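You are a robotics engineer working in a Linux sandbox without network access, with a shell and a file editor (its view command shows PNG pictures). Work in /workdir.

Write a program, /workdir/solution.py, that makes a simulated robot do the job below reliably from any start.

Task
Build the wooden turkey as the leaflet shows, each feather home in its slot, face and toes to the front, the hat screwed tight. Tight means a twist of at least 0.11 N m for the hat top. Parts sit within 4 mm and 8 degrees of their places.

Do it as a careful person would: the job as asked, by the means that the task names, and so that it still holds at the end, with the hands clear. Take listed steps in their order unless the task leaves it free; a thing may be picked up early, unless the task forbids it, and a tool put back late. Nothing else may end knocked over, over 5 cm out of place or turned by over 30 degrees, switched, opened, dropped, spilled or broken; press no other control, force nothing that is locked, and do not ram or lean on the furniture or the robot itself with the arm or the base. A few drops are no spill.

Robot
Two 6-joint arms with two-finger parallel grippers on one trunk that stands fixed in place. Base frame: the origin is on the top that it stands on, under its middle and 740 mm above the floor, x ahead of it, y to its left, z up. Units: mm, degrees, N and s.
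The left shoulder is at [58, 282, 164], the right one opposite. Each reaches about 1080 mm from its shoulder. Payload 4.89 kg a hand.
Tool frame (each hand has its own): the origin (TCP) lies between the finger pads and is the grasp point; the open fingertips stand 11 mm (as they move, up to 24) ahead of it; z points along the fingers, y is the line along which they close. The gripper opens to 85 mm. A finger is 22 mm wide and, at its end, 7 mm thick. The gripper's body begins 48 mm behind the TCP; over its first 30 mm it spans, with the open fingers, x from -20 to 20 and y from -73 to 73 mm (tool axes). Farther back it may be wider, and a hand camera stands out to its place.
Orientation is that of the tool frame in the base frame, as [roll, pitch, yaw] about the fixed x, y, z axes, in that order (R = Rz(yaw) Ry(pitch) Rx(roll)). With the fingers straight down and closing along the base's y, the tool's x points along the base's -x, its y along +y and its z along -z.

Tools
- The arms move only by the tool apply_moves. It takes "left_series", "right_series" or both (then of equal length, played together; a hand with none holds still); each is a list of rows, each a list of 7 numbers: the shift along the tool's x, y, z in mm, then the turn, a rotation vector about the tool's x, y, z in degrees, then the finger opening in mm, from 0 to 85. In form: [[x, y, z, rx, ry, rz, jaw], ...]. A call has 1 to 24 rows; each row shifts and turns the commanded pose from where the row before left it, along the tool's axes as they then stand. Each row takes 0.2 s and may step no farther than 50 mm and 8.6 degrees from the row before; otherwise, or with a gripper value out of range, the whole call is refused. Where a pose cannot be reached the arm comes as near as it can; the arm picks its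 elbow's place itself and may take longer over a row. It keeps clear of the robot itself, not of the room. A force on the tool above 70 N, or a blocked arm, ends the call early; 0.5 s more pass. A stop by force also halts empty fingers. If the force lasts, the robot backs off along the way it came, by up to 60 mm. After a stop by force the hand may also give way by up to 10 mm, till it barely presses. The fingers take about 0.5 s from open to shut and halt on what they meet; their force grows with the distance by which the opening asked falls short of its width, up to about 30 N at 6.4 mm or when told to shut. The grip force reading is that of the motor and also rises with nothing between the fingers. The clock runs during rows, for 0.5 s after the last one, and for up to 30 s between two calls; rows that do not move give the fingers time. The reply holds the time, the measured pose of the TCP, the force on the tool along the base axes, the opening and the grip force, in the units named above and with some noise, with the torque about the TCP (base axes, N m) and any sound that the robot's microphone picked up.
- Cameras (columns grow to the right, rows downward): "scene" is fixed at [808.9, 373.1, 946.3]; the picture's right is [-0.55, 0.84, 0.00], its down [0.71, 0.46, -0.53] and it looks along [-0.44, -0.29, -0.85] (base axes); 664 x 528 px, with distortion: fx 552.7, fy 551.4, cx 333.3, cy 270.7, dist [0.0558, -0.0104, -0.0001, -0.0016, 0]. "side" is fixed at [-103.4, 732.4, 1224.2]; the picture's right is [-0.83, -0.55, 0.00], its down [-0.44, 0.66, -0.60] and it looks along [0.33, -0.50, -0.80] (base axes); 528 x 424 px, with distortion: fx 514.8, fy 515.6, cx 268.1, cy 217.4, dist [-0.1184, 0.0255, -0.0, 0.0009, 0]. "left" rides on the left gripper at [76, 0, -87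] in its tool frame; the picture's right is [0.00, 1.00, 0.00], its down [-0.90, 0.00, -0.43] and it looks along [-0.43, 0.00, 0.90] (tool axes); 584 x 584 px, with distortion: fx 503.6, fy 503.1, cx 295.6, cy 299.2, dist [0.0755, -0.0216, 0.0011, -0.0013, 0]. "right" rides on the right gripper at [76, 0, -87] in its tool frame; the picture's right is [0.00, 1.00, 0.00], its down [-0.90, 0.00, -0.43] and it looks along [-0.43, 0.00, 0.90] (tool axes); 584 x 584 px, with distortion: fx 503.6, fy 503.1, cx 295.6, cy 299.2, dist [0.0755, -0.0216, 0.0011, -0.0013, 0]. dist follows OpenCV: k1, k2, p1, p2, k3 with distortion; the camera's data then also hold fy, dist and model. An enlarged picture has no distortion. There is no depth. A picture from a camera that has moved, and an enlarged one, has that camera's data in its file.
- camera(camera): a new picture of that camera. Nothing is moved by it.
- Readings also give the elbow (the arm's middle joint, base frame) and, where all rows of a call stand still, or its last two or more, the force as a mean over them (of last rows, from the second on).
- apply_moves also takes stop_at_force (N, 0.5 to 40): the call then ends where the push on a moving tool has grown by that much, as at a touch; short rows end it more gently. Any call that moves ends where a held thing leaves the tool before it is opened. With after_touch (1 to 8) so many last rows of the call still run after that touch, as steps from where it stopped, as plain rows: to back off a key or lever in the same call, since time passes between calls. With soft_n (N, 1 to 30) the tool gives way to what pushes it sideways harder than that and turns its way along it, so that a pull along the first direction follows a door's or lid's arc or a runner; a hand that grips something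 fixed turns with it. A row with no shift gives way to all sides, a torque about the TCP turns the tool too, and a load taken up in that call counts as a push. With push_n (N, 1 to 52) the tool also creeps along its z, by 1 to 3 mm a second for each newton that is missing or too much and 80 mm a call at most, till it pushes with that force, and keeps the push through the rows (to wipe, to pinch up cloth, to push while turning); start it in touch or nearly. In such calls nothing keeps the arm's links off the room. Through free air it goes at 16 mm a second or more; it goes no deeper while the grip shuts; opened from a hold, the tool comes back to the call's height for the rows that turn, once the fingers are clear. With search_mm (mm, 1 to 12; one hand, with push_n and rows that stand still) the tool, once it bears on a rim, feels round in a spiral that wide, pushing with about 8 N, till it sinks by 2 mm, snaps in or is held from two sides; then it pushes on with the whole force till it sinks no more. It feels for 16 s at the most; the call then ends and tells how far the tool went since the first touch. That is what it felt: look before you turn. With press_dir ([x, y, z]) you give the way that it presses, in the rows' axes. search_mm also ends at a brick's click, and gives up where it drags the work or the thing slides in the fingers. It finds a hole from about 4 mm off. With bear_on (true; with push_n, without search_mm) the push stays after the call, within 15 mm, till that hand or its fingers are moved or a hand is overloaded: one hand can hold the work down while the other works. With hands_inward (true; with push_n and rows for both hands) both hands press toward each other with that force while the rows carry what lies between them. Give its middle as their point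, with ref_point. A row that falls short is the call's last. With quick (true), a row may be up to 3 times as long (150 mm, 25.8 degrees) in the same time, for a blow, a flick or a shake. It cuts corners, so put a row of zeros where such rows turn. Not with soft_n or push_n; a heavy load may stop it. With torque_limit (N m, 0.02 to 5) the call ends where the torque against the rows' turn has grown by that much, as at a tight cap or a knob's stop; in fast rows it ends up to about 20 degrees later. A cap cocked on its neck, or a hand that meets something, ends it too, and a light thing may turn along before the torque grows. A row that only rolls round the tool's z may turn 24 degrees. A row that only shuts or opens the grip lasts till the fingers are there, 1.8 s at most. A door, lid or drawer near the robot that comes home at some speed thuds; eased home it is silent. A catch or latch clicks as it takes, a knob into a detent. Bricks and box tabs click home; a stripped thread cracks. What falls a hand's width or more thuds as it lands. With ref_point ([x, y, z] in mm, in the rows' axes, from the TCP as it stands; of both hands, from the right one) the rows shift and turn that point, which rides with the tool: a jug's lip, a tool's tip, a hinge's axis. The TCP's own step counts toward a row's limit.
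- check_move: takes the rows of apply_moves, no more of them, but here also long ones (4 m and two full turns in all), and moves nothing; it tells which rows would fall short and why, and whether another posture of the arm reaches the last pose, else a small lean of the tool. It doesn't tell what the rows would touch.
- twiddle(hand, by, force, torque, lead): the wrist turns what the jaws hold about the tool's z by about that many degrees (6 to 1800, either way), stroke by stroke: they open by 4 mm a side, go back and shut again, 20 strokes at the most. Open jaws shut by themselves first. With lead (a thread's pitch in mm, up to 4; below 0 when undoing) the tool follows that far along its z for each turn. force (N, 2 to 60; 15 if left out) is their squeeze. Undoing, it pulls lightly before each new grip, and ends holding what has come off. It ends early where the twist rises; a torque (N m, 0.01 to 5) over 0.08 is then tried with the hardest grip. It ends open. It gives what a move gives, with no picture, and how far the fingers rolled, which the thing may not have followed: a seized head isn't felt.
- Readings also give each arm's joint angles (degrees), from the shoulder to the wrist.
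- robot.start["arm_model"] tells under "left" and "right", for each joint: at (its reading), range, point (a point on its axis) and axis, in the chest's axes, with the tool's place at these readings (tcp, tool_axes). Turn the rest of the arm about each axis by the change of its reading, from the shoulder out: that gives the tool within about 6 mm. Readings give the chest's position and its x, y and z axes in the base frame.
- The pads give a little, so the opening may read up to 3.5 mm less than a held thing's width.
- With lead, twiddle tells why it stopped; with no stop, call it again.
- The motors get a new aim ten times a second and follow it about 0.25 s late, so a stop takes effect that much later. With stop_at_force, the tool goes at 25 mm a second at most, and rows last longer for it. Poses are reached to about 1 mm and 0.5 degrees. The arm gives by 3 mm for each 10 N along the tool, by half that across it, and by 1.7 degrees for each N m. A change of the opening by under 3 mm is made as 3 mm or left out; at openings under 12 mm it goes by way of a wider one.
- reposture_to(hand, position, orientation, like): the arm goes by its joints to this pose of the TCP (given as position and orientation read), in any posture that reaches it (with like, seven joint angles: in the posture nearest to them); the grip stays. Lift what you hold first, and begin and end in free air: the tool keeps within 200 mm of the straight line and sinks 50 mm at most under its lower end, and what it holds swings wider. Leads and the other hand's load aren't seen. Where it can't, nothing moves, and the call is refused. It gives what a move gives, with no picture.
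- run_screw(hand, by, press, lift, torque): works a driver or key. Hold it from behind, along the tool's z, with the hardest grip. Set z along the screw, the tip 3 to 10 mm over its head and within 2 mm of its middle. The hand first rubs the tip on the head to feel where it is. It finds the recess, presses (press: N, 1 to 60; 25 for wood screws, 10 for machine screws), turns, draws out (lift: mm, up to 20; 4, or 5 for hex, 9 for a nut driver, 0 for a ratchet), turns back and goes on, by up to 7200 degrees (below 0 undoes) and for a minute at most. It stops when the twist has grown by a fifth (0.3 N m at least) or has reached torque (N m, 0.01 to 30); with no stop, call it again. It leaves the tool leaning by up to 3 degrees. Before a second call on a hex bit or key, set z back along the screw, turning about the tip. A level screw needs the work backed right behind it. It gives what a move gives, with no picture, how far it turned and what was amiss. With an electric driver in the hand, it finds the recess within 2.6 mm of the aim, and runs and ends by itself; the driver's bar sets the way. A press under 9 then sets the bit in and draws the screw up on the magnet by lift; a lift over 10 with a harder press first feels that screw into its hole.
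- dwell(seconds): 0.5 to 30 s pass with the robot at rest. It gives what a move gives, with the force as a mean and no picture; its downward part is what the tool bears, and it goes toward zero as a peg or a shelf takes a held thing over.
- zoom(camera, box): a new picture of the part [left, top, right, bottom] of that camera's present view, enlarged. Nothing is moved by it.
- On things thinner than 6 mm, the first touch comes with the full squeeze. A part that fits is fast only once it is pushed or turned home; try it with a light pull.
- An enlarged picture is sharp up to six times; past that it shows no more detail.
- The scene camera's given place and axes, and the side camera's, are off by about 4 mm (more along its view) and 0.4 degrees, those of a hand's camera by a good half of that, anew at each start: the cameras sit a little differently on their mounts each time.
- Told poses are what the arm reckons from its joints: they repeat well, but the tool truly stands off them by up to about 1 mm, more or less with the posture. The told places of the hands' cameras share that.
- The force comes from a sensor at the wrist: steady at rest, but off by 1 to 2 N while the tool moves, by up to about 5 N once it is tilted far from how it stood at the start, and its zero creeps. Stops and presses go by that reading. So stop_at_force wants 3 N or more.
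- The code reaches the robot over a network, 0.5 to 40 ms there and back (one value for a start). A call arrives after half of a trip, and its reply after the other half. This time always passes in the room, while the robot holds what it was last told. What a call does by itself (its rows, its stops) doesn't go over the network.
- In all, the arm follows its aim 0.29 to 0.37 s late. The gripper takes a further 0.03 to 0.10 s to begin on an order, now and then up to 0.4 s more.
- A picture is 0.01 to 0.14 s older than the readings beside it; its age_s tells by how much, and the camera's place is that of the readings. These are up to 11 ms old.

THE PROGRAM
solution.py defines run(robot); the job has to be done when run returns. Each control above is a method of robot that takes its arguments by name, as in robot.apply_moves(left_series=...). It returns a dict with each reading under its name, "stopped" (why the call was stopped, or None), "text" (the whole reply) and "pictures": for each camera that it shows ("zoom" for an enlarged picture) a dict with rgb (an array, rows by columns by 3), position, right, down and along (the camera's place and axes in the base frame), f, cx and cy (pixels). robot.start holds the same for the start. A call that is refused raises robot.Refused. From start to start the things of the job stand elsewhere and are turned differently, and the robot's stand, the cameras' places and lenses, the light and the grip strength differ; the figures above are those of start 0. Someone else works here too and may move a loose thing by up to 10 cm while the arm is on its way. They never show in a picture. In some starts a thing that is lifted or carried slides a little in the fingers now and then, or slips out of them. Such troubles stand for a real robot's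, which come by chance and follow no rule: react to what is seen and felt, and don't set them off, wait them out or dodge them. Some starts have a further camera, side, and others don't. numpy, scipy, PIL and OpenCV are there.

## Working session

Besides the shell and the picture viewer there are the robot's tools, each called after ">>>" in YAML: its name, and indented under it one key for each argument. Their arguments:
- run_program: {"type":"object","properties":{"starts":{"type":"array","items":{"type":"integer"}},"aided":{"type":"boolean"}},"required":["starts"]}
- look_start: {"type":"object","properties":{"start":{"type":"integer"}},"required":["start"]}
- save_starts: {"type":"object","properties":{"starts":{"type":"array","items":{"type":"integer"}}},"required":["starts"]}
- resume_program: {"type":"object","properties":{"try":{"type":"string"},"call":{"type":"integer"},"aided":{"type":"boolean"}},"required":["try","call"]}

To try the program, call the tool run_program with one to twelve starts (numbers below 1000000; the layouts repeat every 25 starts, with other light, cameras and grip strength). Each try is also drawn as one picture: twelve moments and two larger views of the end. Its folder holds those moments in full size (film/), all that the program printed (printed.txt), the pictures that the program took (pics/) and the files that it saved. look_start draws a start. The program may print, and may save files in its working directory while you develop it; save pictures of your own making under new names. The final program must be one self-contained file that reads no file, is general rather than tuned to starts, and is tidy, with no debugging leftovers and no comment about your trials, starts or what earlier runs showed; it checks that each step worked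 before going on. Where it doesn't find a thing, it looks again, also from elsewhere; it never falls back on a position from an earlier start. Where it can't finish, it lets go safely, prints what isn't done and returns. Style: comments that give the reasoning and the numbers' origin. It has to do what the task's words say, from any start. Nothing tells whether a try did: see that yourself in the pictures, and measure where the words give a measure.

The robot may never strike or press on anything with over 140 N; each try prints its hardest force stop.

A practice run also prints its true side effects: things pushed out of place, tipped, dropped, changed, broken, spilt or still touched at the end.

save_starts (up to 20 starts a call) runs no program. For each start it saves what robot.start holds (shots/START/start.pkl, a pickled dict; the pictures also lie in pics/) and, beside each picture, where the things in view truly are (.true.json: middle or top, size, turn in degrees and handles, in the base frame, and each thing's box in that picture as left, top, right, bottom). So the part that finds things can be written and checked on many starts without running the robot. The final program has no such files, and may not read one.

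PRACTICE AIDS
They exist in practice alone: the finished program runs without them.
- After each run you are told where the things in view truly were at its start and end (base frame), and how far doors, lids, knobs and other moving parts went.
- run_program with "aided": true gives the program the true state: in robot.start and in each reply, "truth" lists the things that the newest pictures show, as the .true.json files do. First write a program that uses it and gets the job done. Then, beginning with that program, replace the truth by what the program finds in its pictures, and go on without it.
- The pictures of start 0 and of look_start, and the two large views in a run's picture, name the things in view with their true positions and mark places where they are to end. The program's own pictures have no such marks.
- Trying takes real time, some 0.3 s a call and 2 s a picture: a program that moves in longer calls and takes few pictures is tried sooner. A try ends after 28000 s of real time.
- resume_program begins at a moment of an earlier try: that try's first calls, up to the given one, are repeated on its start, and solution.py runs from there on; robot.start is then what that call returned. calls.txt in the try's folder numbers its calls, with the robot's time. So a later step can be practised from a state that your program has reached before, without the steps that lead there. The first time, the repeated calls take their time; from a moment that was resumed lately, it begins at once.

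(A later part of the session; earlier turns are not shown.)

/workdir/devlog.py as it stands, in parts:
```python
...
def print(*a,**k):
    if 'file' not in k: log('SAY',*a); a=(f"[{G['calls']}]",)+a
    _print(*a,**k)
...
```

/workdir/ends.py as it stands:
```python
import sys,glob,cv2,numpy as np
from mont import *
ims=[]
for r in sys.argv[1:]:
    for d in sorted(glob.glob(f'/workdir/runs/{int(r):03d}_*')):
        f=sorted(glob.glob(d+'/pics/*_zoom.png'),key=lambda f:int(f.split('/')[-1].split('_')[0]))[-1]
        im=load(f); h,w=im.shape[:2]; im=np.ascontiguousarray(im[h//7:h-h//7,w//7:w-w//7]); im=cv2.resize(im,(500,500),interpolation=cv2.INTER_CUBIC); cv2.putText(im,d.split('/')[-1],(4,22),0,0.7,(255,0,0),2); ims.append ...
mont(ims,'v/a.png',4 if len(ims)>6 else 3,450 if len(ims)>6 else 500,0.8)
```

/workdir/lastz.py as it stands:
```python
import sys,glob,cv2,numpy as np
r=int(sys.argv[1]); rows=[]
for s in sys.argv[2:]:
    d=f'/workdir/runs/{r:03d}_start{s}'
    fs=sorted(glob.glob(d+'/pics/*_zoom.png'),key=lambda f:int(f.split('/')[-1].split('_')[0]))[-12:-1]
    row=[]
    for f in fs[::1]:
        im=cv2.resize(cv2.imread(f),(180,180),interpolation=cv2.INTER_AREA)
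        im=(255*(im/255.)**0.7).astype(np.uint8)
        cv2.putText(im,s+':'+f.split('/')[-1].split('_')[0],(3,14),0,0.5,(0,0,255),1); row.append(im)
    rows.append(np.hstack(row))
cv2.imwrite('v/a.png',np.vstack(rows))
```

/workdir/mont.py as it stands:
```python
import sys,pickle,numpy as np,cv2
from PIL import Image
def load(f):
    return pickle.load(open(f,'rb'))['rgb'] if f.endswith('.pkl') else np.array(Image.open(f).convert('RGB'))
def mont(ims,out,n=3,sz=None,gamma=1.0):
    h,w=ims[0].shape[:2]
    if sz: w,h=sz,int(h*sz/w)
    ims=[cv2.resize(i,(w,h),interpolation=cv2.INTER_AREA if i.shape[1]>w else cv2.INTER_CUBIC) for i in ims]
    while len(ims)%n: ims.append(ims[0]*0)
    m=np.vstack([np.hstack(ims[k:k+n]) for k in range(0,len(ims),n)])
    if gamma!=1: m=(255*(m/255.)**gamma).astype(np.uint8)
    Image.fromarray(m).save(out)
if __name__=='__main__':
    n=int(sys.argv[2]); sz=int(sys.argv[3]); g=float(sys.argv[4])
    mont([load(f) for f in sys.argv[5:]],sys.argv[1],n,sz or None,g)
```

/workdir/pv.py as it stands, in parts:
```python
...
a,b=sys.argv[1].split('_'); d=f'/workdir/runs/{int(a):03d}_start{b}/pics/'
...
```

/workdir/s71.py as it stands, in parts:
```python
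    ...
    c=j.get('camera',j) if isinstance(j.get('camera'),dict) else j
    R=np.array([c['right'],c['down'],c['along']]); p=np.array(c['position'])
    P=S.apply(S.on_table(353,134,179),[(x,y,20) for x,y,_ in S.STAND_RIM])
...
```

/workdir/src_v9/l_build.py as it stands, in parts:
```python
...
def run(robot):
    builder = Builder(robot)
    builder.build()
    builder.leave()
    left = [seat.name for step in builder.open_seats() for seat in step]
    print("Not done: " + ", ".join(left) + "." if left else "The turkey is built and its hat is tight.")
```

```bash
cd /workdir && cmp solution.py final_v9.py && cmp solution.py runs/067_start777720/solution.py && echo same && python3 ends.py 67 && cp v/a.png v/b.png && python3 lastz.py 67 1000 2007 3012 40001 50005 60004 70021 80003 900024 123413 654318 777720 && python3 -c "
import cv2
im=cv2.imread('v/a.png'); cv2.imwrite('v/a.png',cv2.resize(im,None,fx=.78,fy=.78,interpolation=cv2.INTER_AREA))
im=cv2.imread('v/b.png'); cv2.imwrite('v/b.png',cv2.resize(im,None,fx=.85,fy=.85,interpolation=cv2.INTER_AREA))"
for k in "left the tool" "did not go in" "has been moved\|not where it was" "met something"; do echo "$k: tries $(grep -l "$k" runs/06[567]_*/printed.txt | wc -l), events $(cat runs/06[567]_*/printed.txt | grep -c "$k")"; done; cat runs/06[567]_*/printed.txt | grep "did not go in" | grep -vc feather; grep -L "The turkey is built" runs/06[567]_*/printed.txt; cat pv.py
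```

```text
same
left the tool: tries 7, events 10
did not go in: tries 23, events 59
has been moved\|not where it was: tries 10, events 10
met something: tries 1, events 2
3
import sys,glob,cv2,numpy as np
from mont import *
a,b=sys.argv[1].split('_'); d=f'/workdir/runs/{int(a):03d}_start{b}/pics/'
ims=[]
for n in sys.argv[2:]:
    fs=[f for f in glob.glob(d+'*.png') if int(f.split('/')[-1].split('_')[0])==int(n)]
    for f in fs[:1]:
        im=np.ascontiguousarray(cv2.resize(load(f),(584,584))); cv2.putText(im,f.split('/')[-1][:-4],(4,22),0,0.7,(255,0,0),2); ims.append(im)
n=len(ims); mont(ims,'v/a.png',n if n<4 else 3 if n<7 else 4,None if n<4 else 480 if n<7 else 400,0.8)
```

View /workdir/v/b.png

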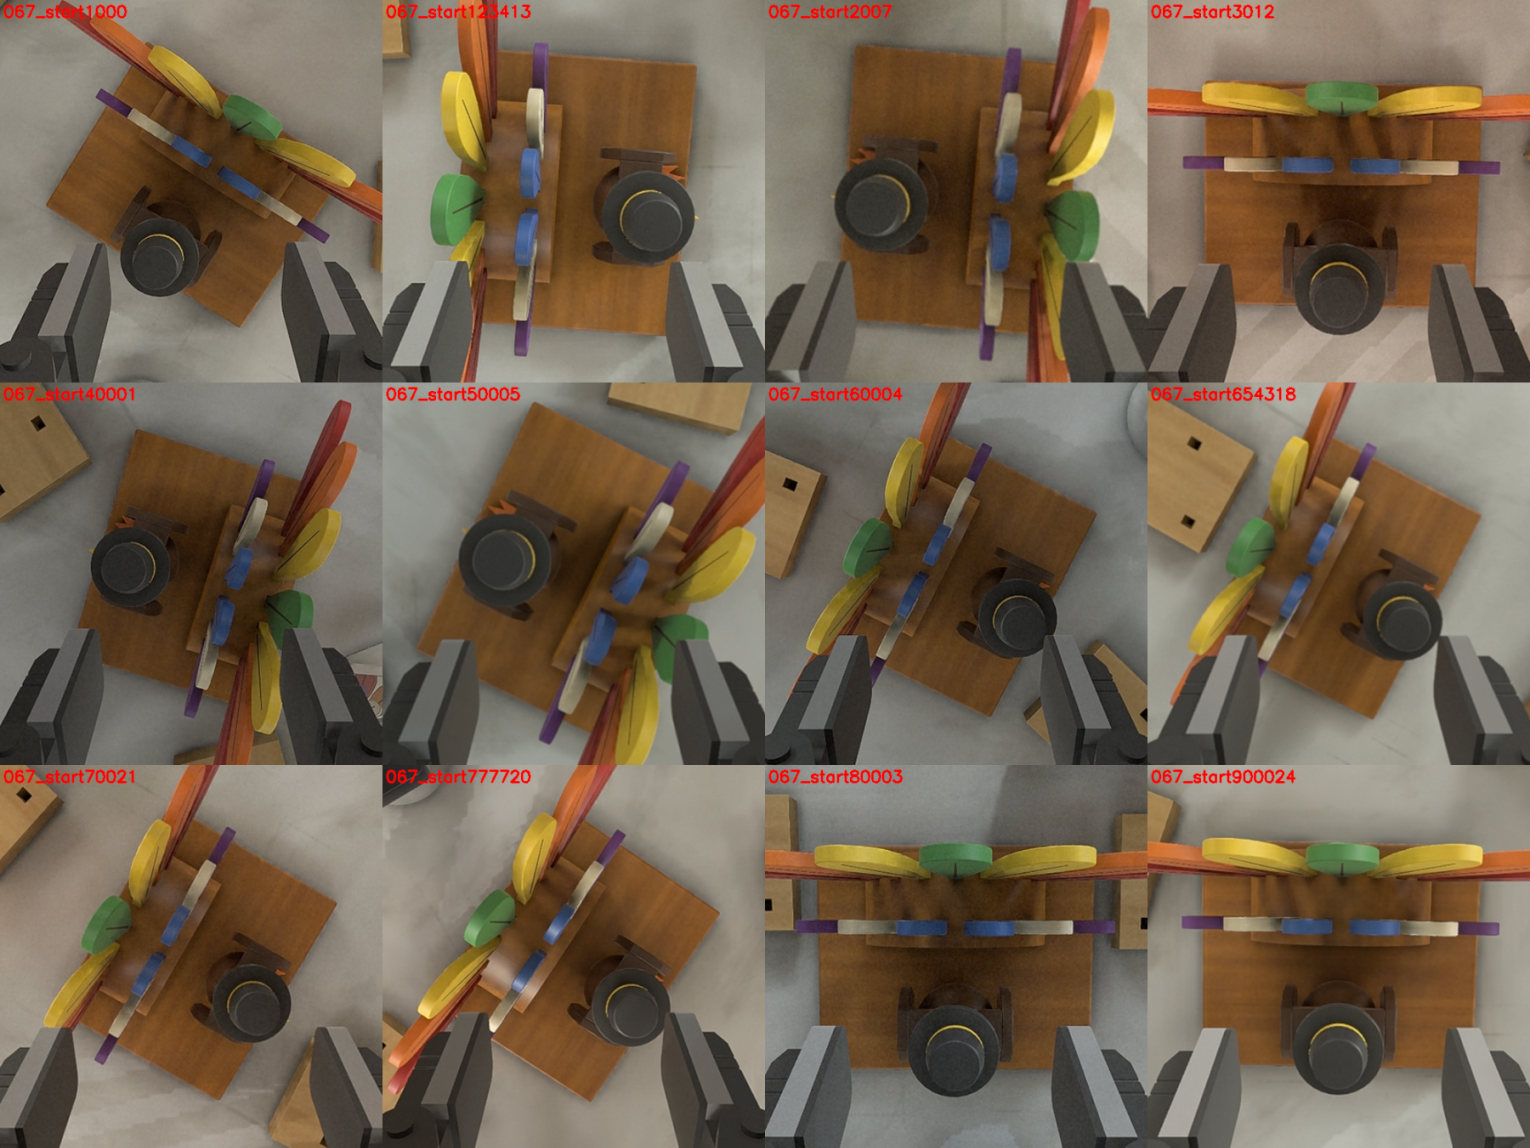

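View /workdir/v/a.png

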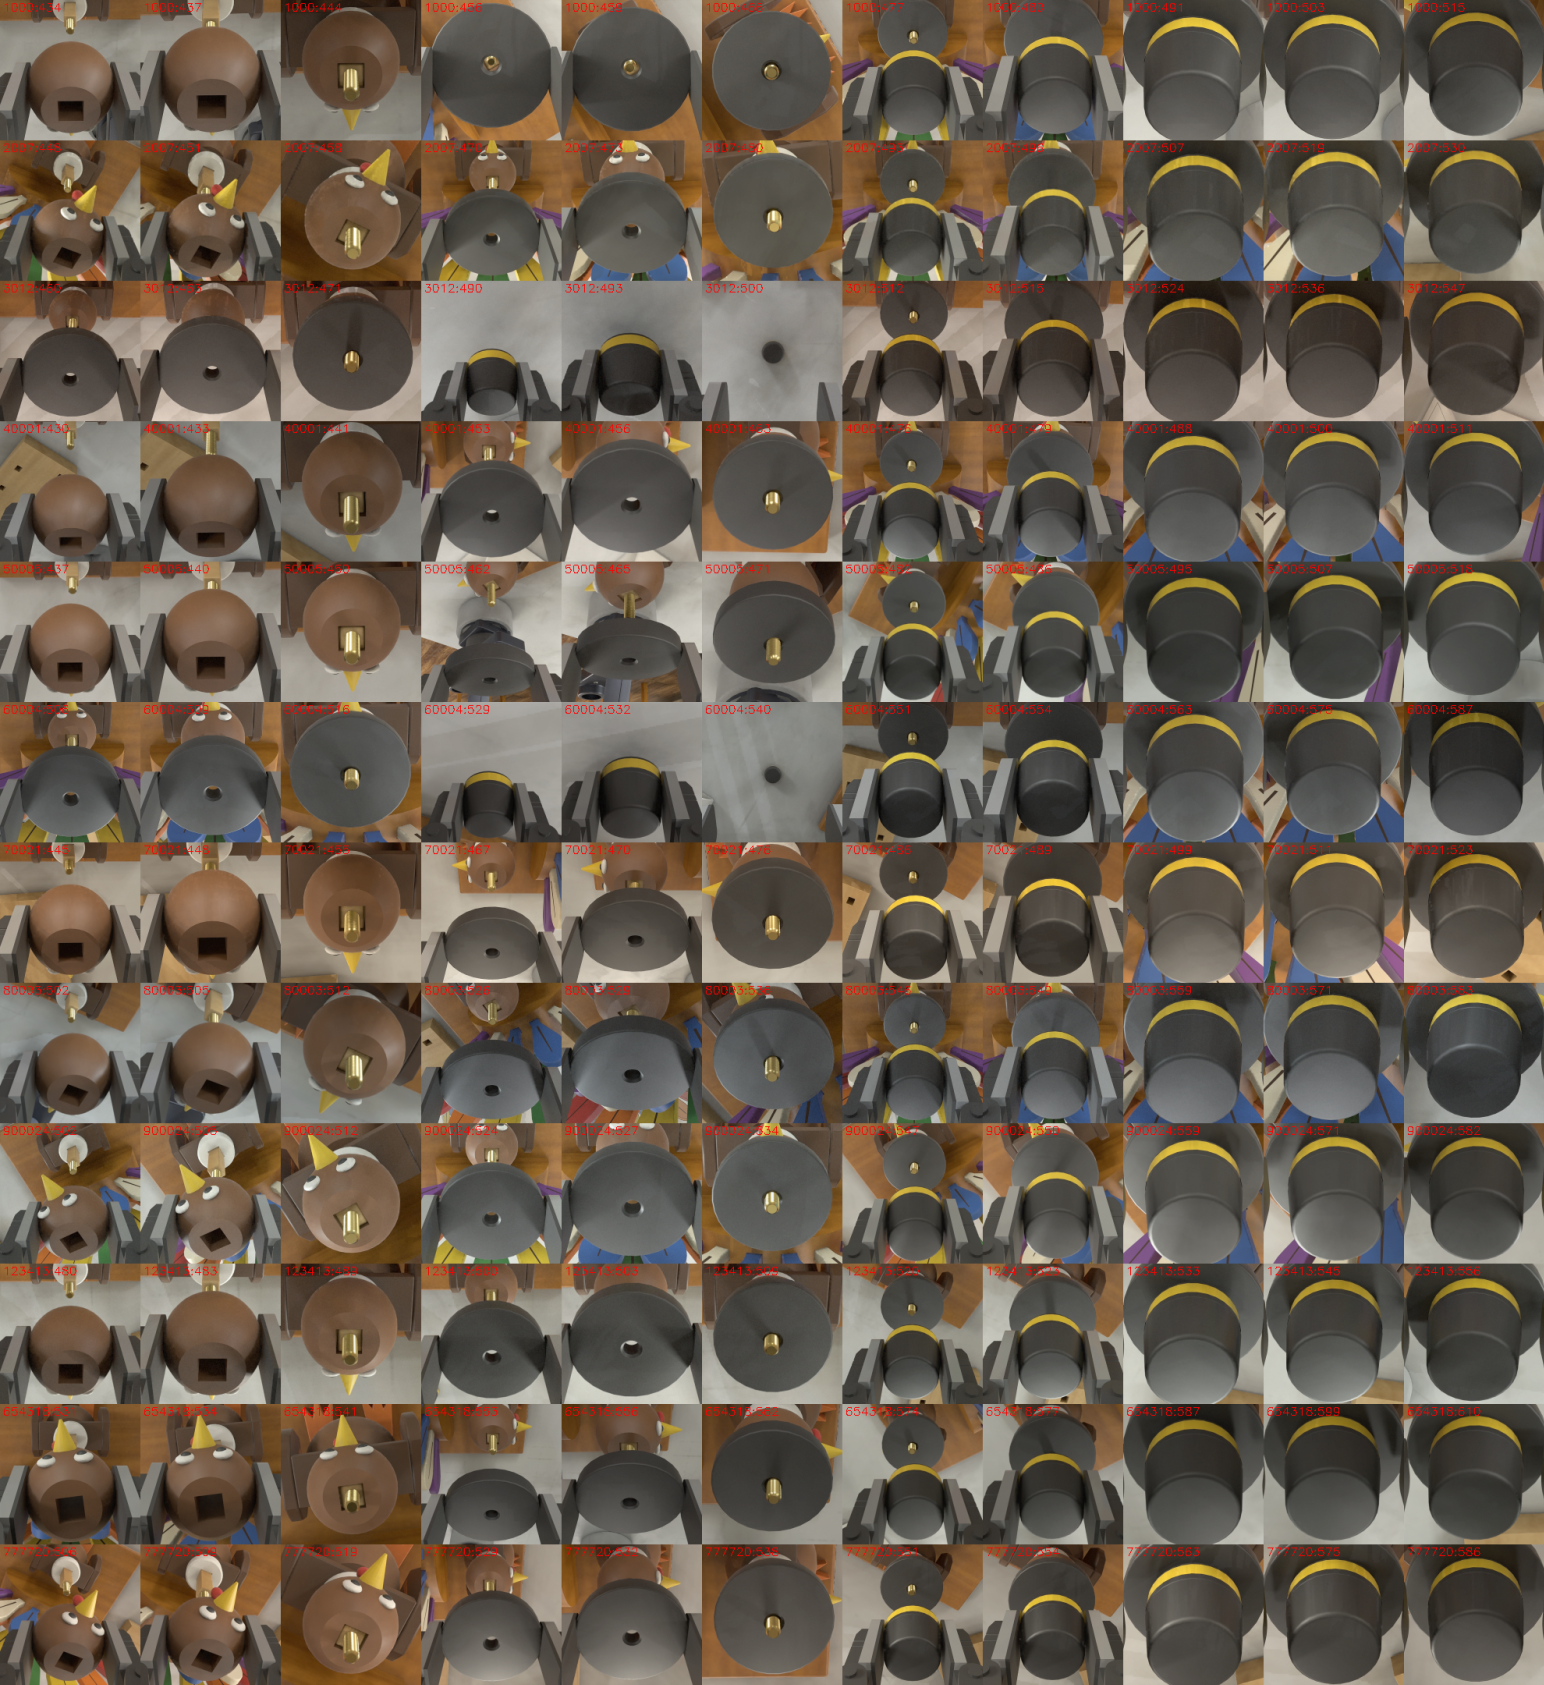

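```bash
cd /workdir && python3 - <<'E'
import glob,json,subprocess
num=lambda f:int(f.split('/')[-1].split('_')[0])
z=[num(f) for f in sorted(glob.glob('runs/067_start3012/pics/*_zoom.png'),key=num)]
z=[n for n in z if n<460][-3:]; print(z)
subprocess.run(['python3','pv.py','67_3012',*map(str,z)])
out=[]
for f in sorted(glob.glob('runs/067_start80003/pics/*.json'),key=num):
    if 290<num(f)<410:
        j=json.load(open(f)); c=j['camera'] if isinstance(j.get('camera'),dict) else j
        out.append(f.split('/')[-1][:5]+str([round(v) for v in c['position']]).replace(' ',''))
print(' '.join(out))
E
```

```text
[437, 440, 448]
291_z[261,213,225] 298_l[261,230,259] 299_z[261,230,259] 302_r[328,-327,295] 304_r[328,-324,218] 310_r[261,-187,261] 311_z[261,-187,261] 313_r[261,-167,227] 314_z[261,-167,227] 320_r[261,-185,262] 321_z[261,-185,262] 323_r[329,-228,295] 325_r[327,-229,217] 331_r[262,-4,337] 332_z[262,-4,337] 334_r[260,-9,300] 335_z[260,-9,300] 340_r[262,-3,338] 341_z[262,-3,338] 343_r[263,-229,256] 345_r[264,-229,196] 351_l[34,264,458] 352_z[35,264,458] 354_l[266,-231,255] 356_l[265,-229,193] 362_r[489,-524,461] 363_z[489,-524,461] 366_l[262,-243,225] 368_l[266,-244,165] 373_l[274,221,194] 374_z[274,221,194] 376_l[274,223,156] 377_z[274,223,156] 383_l[274,224,194] 384_z[274,223,194] 387_r[270,414,296] 389_r[271,412,218] 395_r[263,49,336] 396_z[263,49,336] 398_r[262,54,300] 399_z[262,54,300] 404_r[264,48,338] 405_z[264,48,338] 408_l[-107,146,185]
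```

View /workdir/v/a.png

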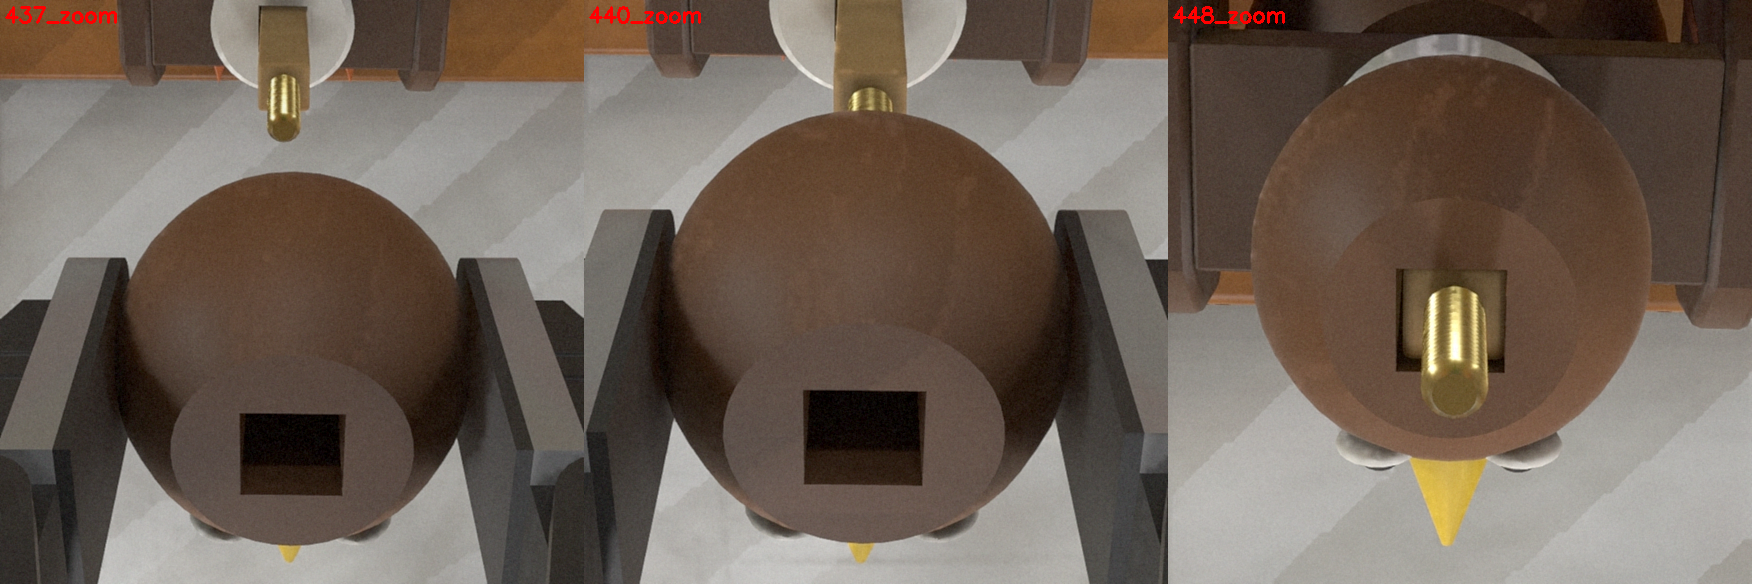

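```bash
cd /workdir && python3 pv.py 67_80003 343 345 352 356 363 368
```

```text
(no output)
```

View /workdir/v/a.png

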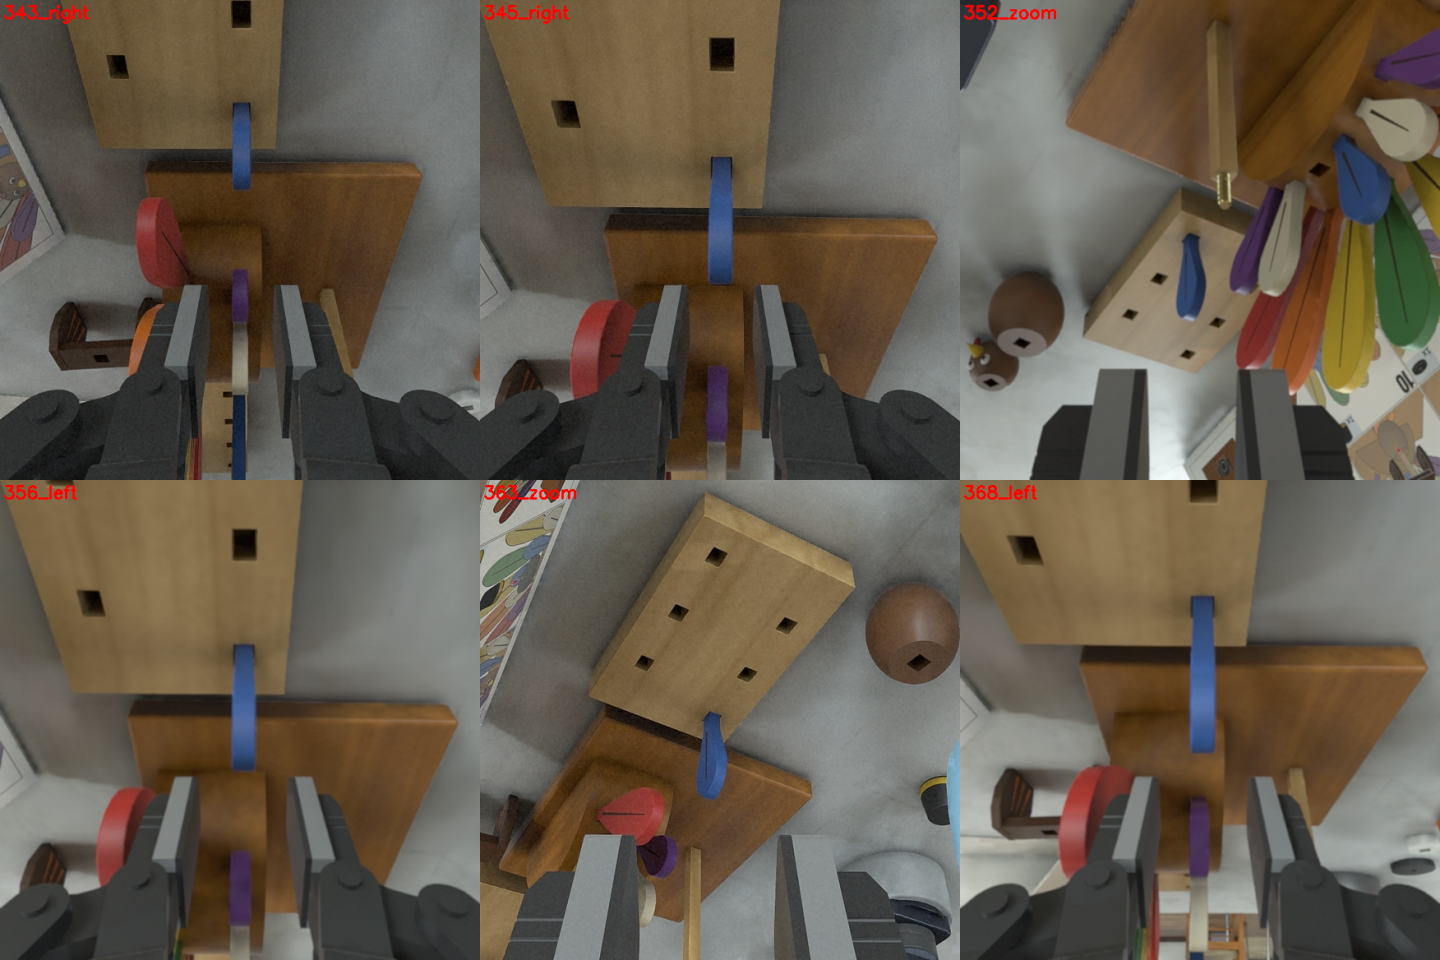

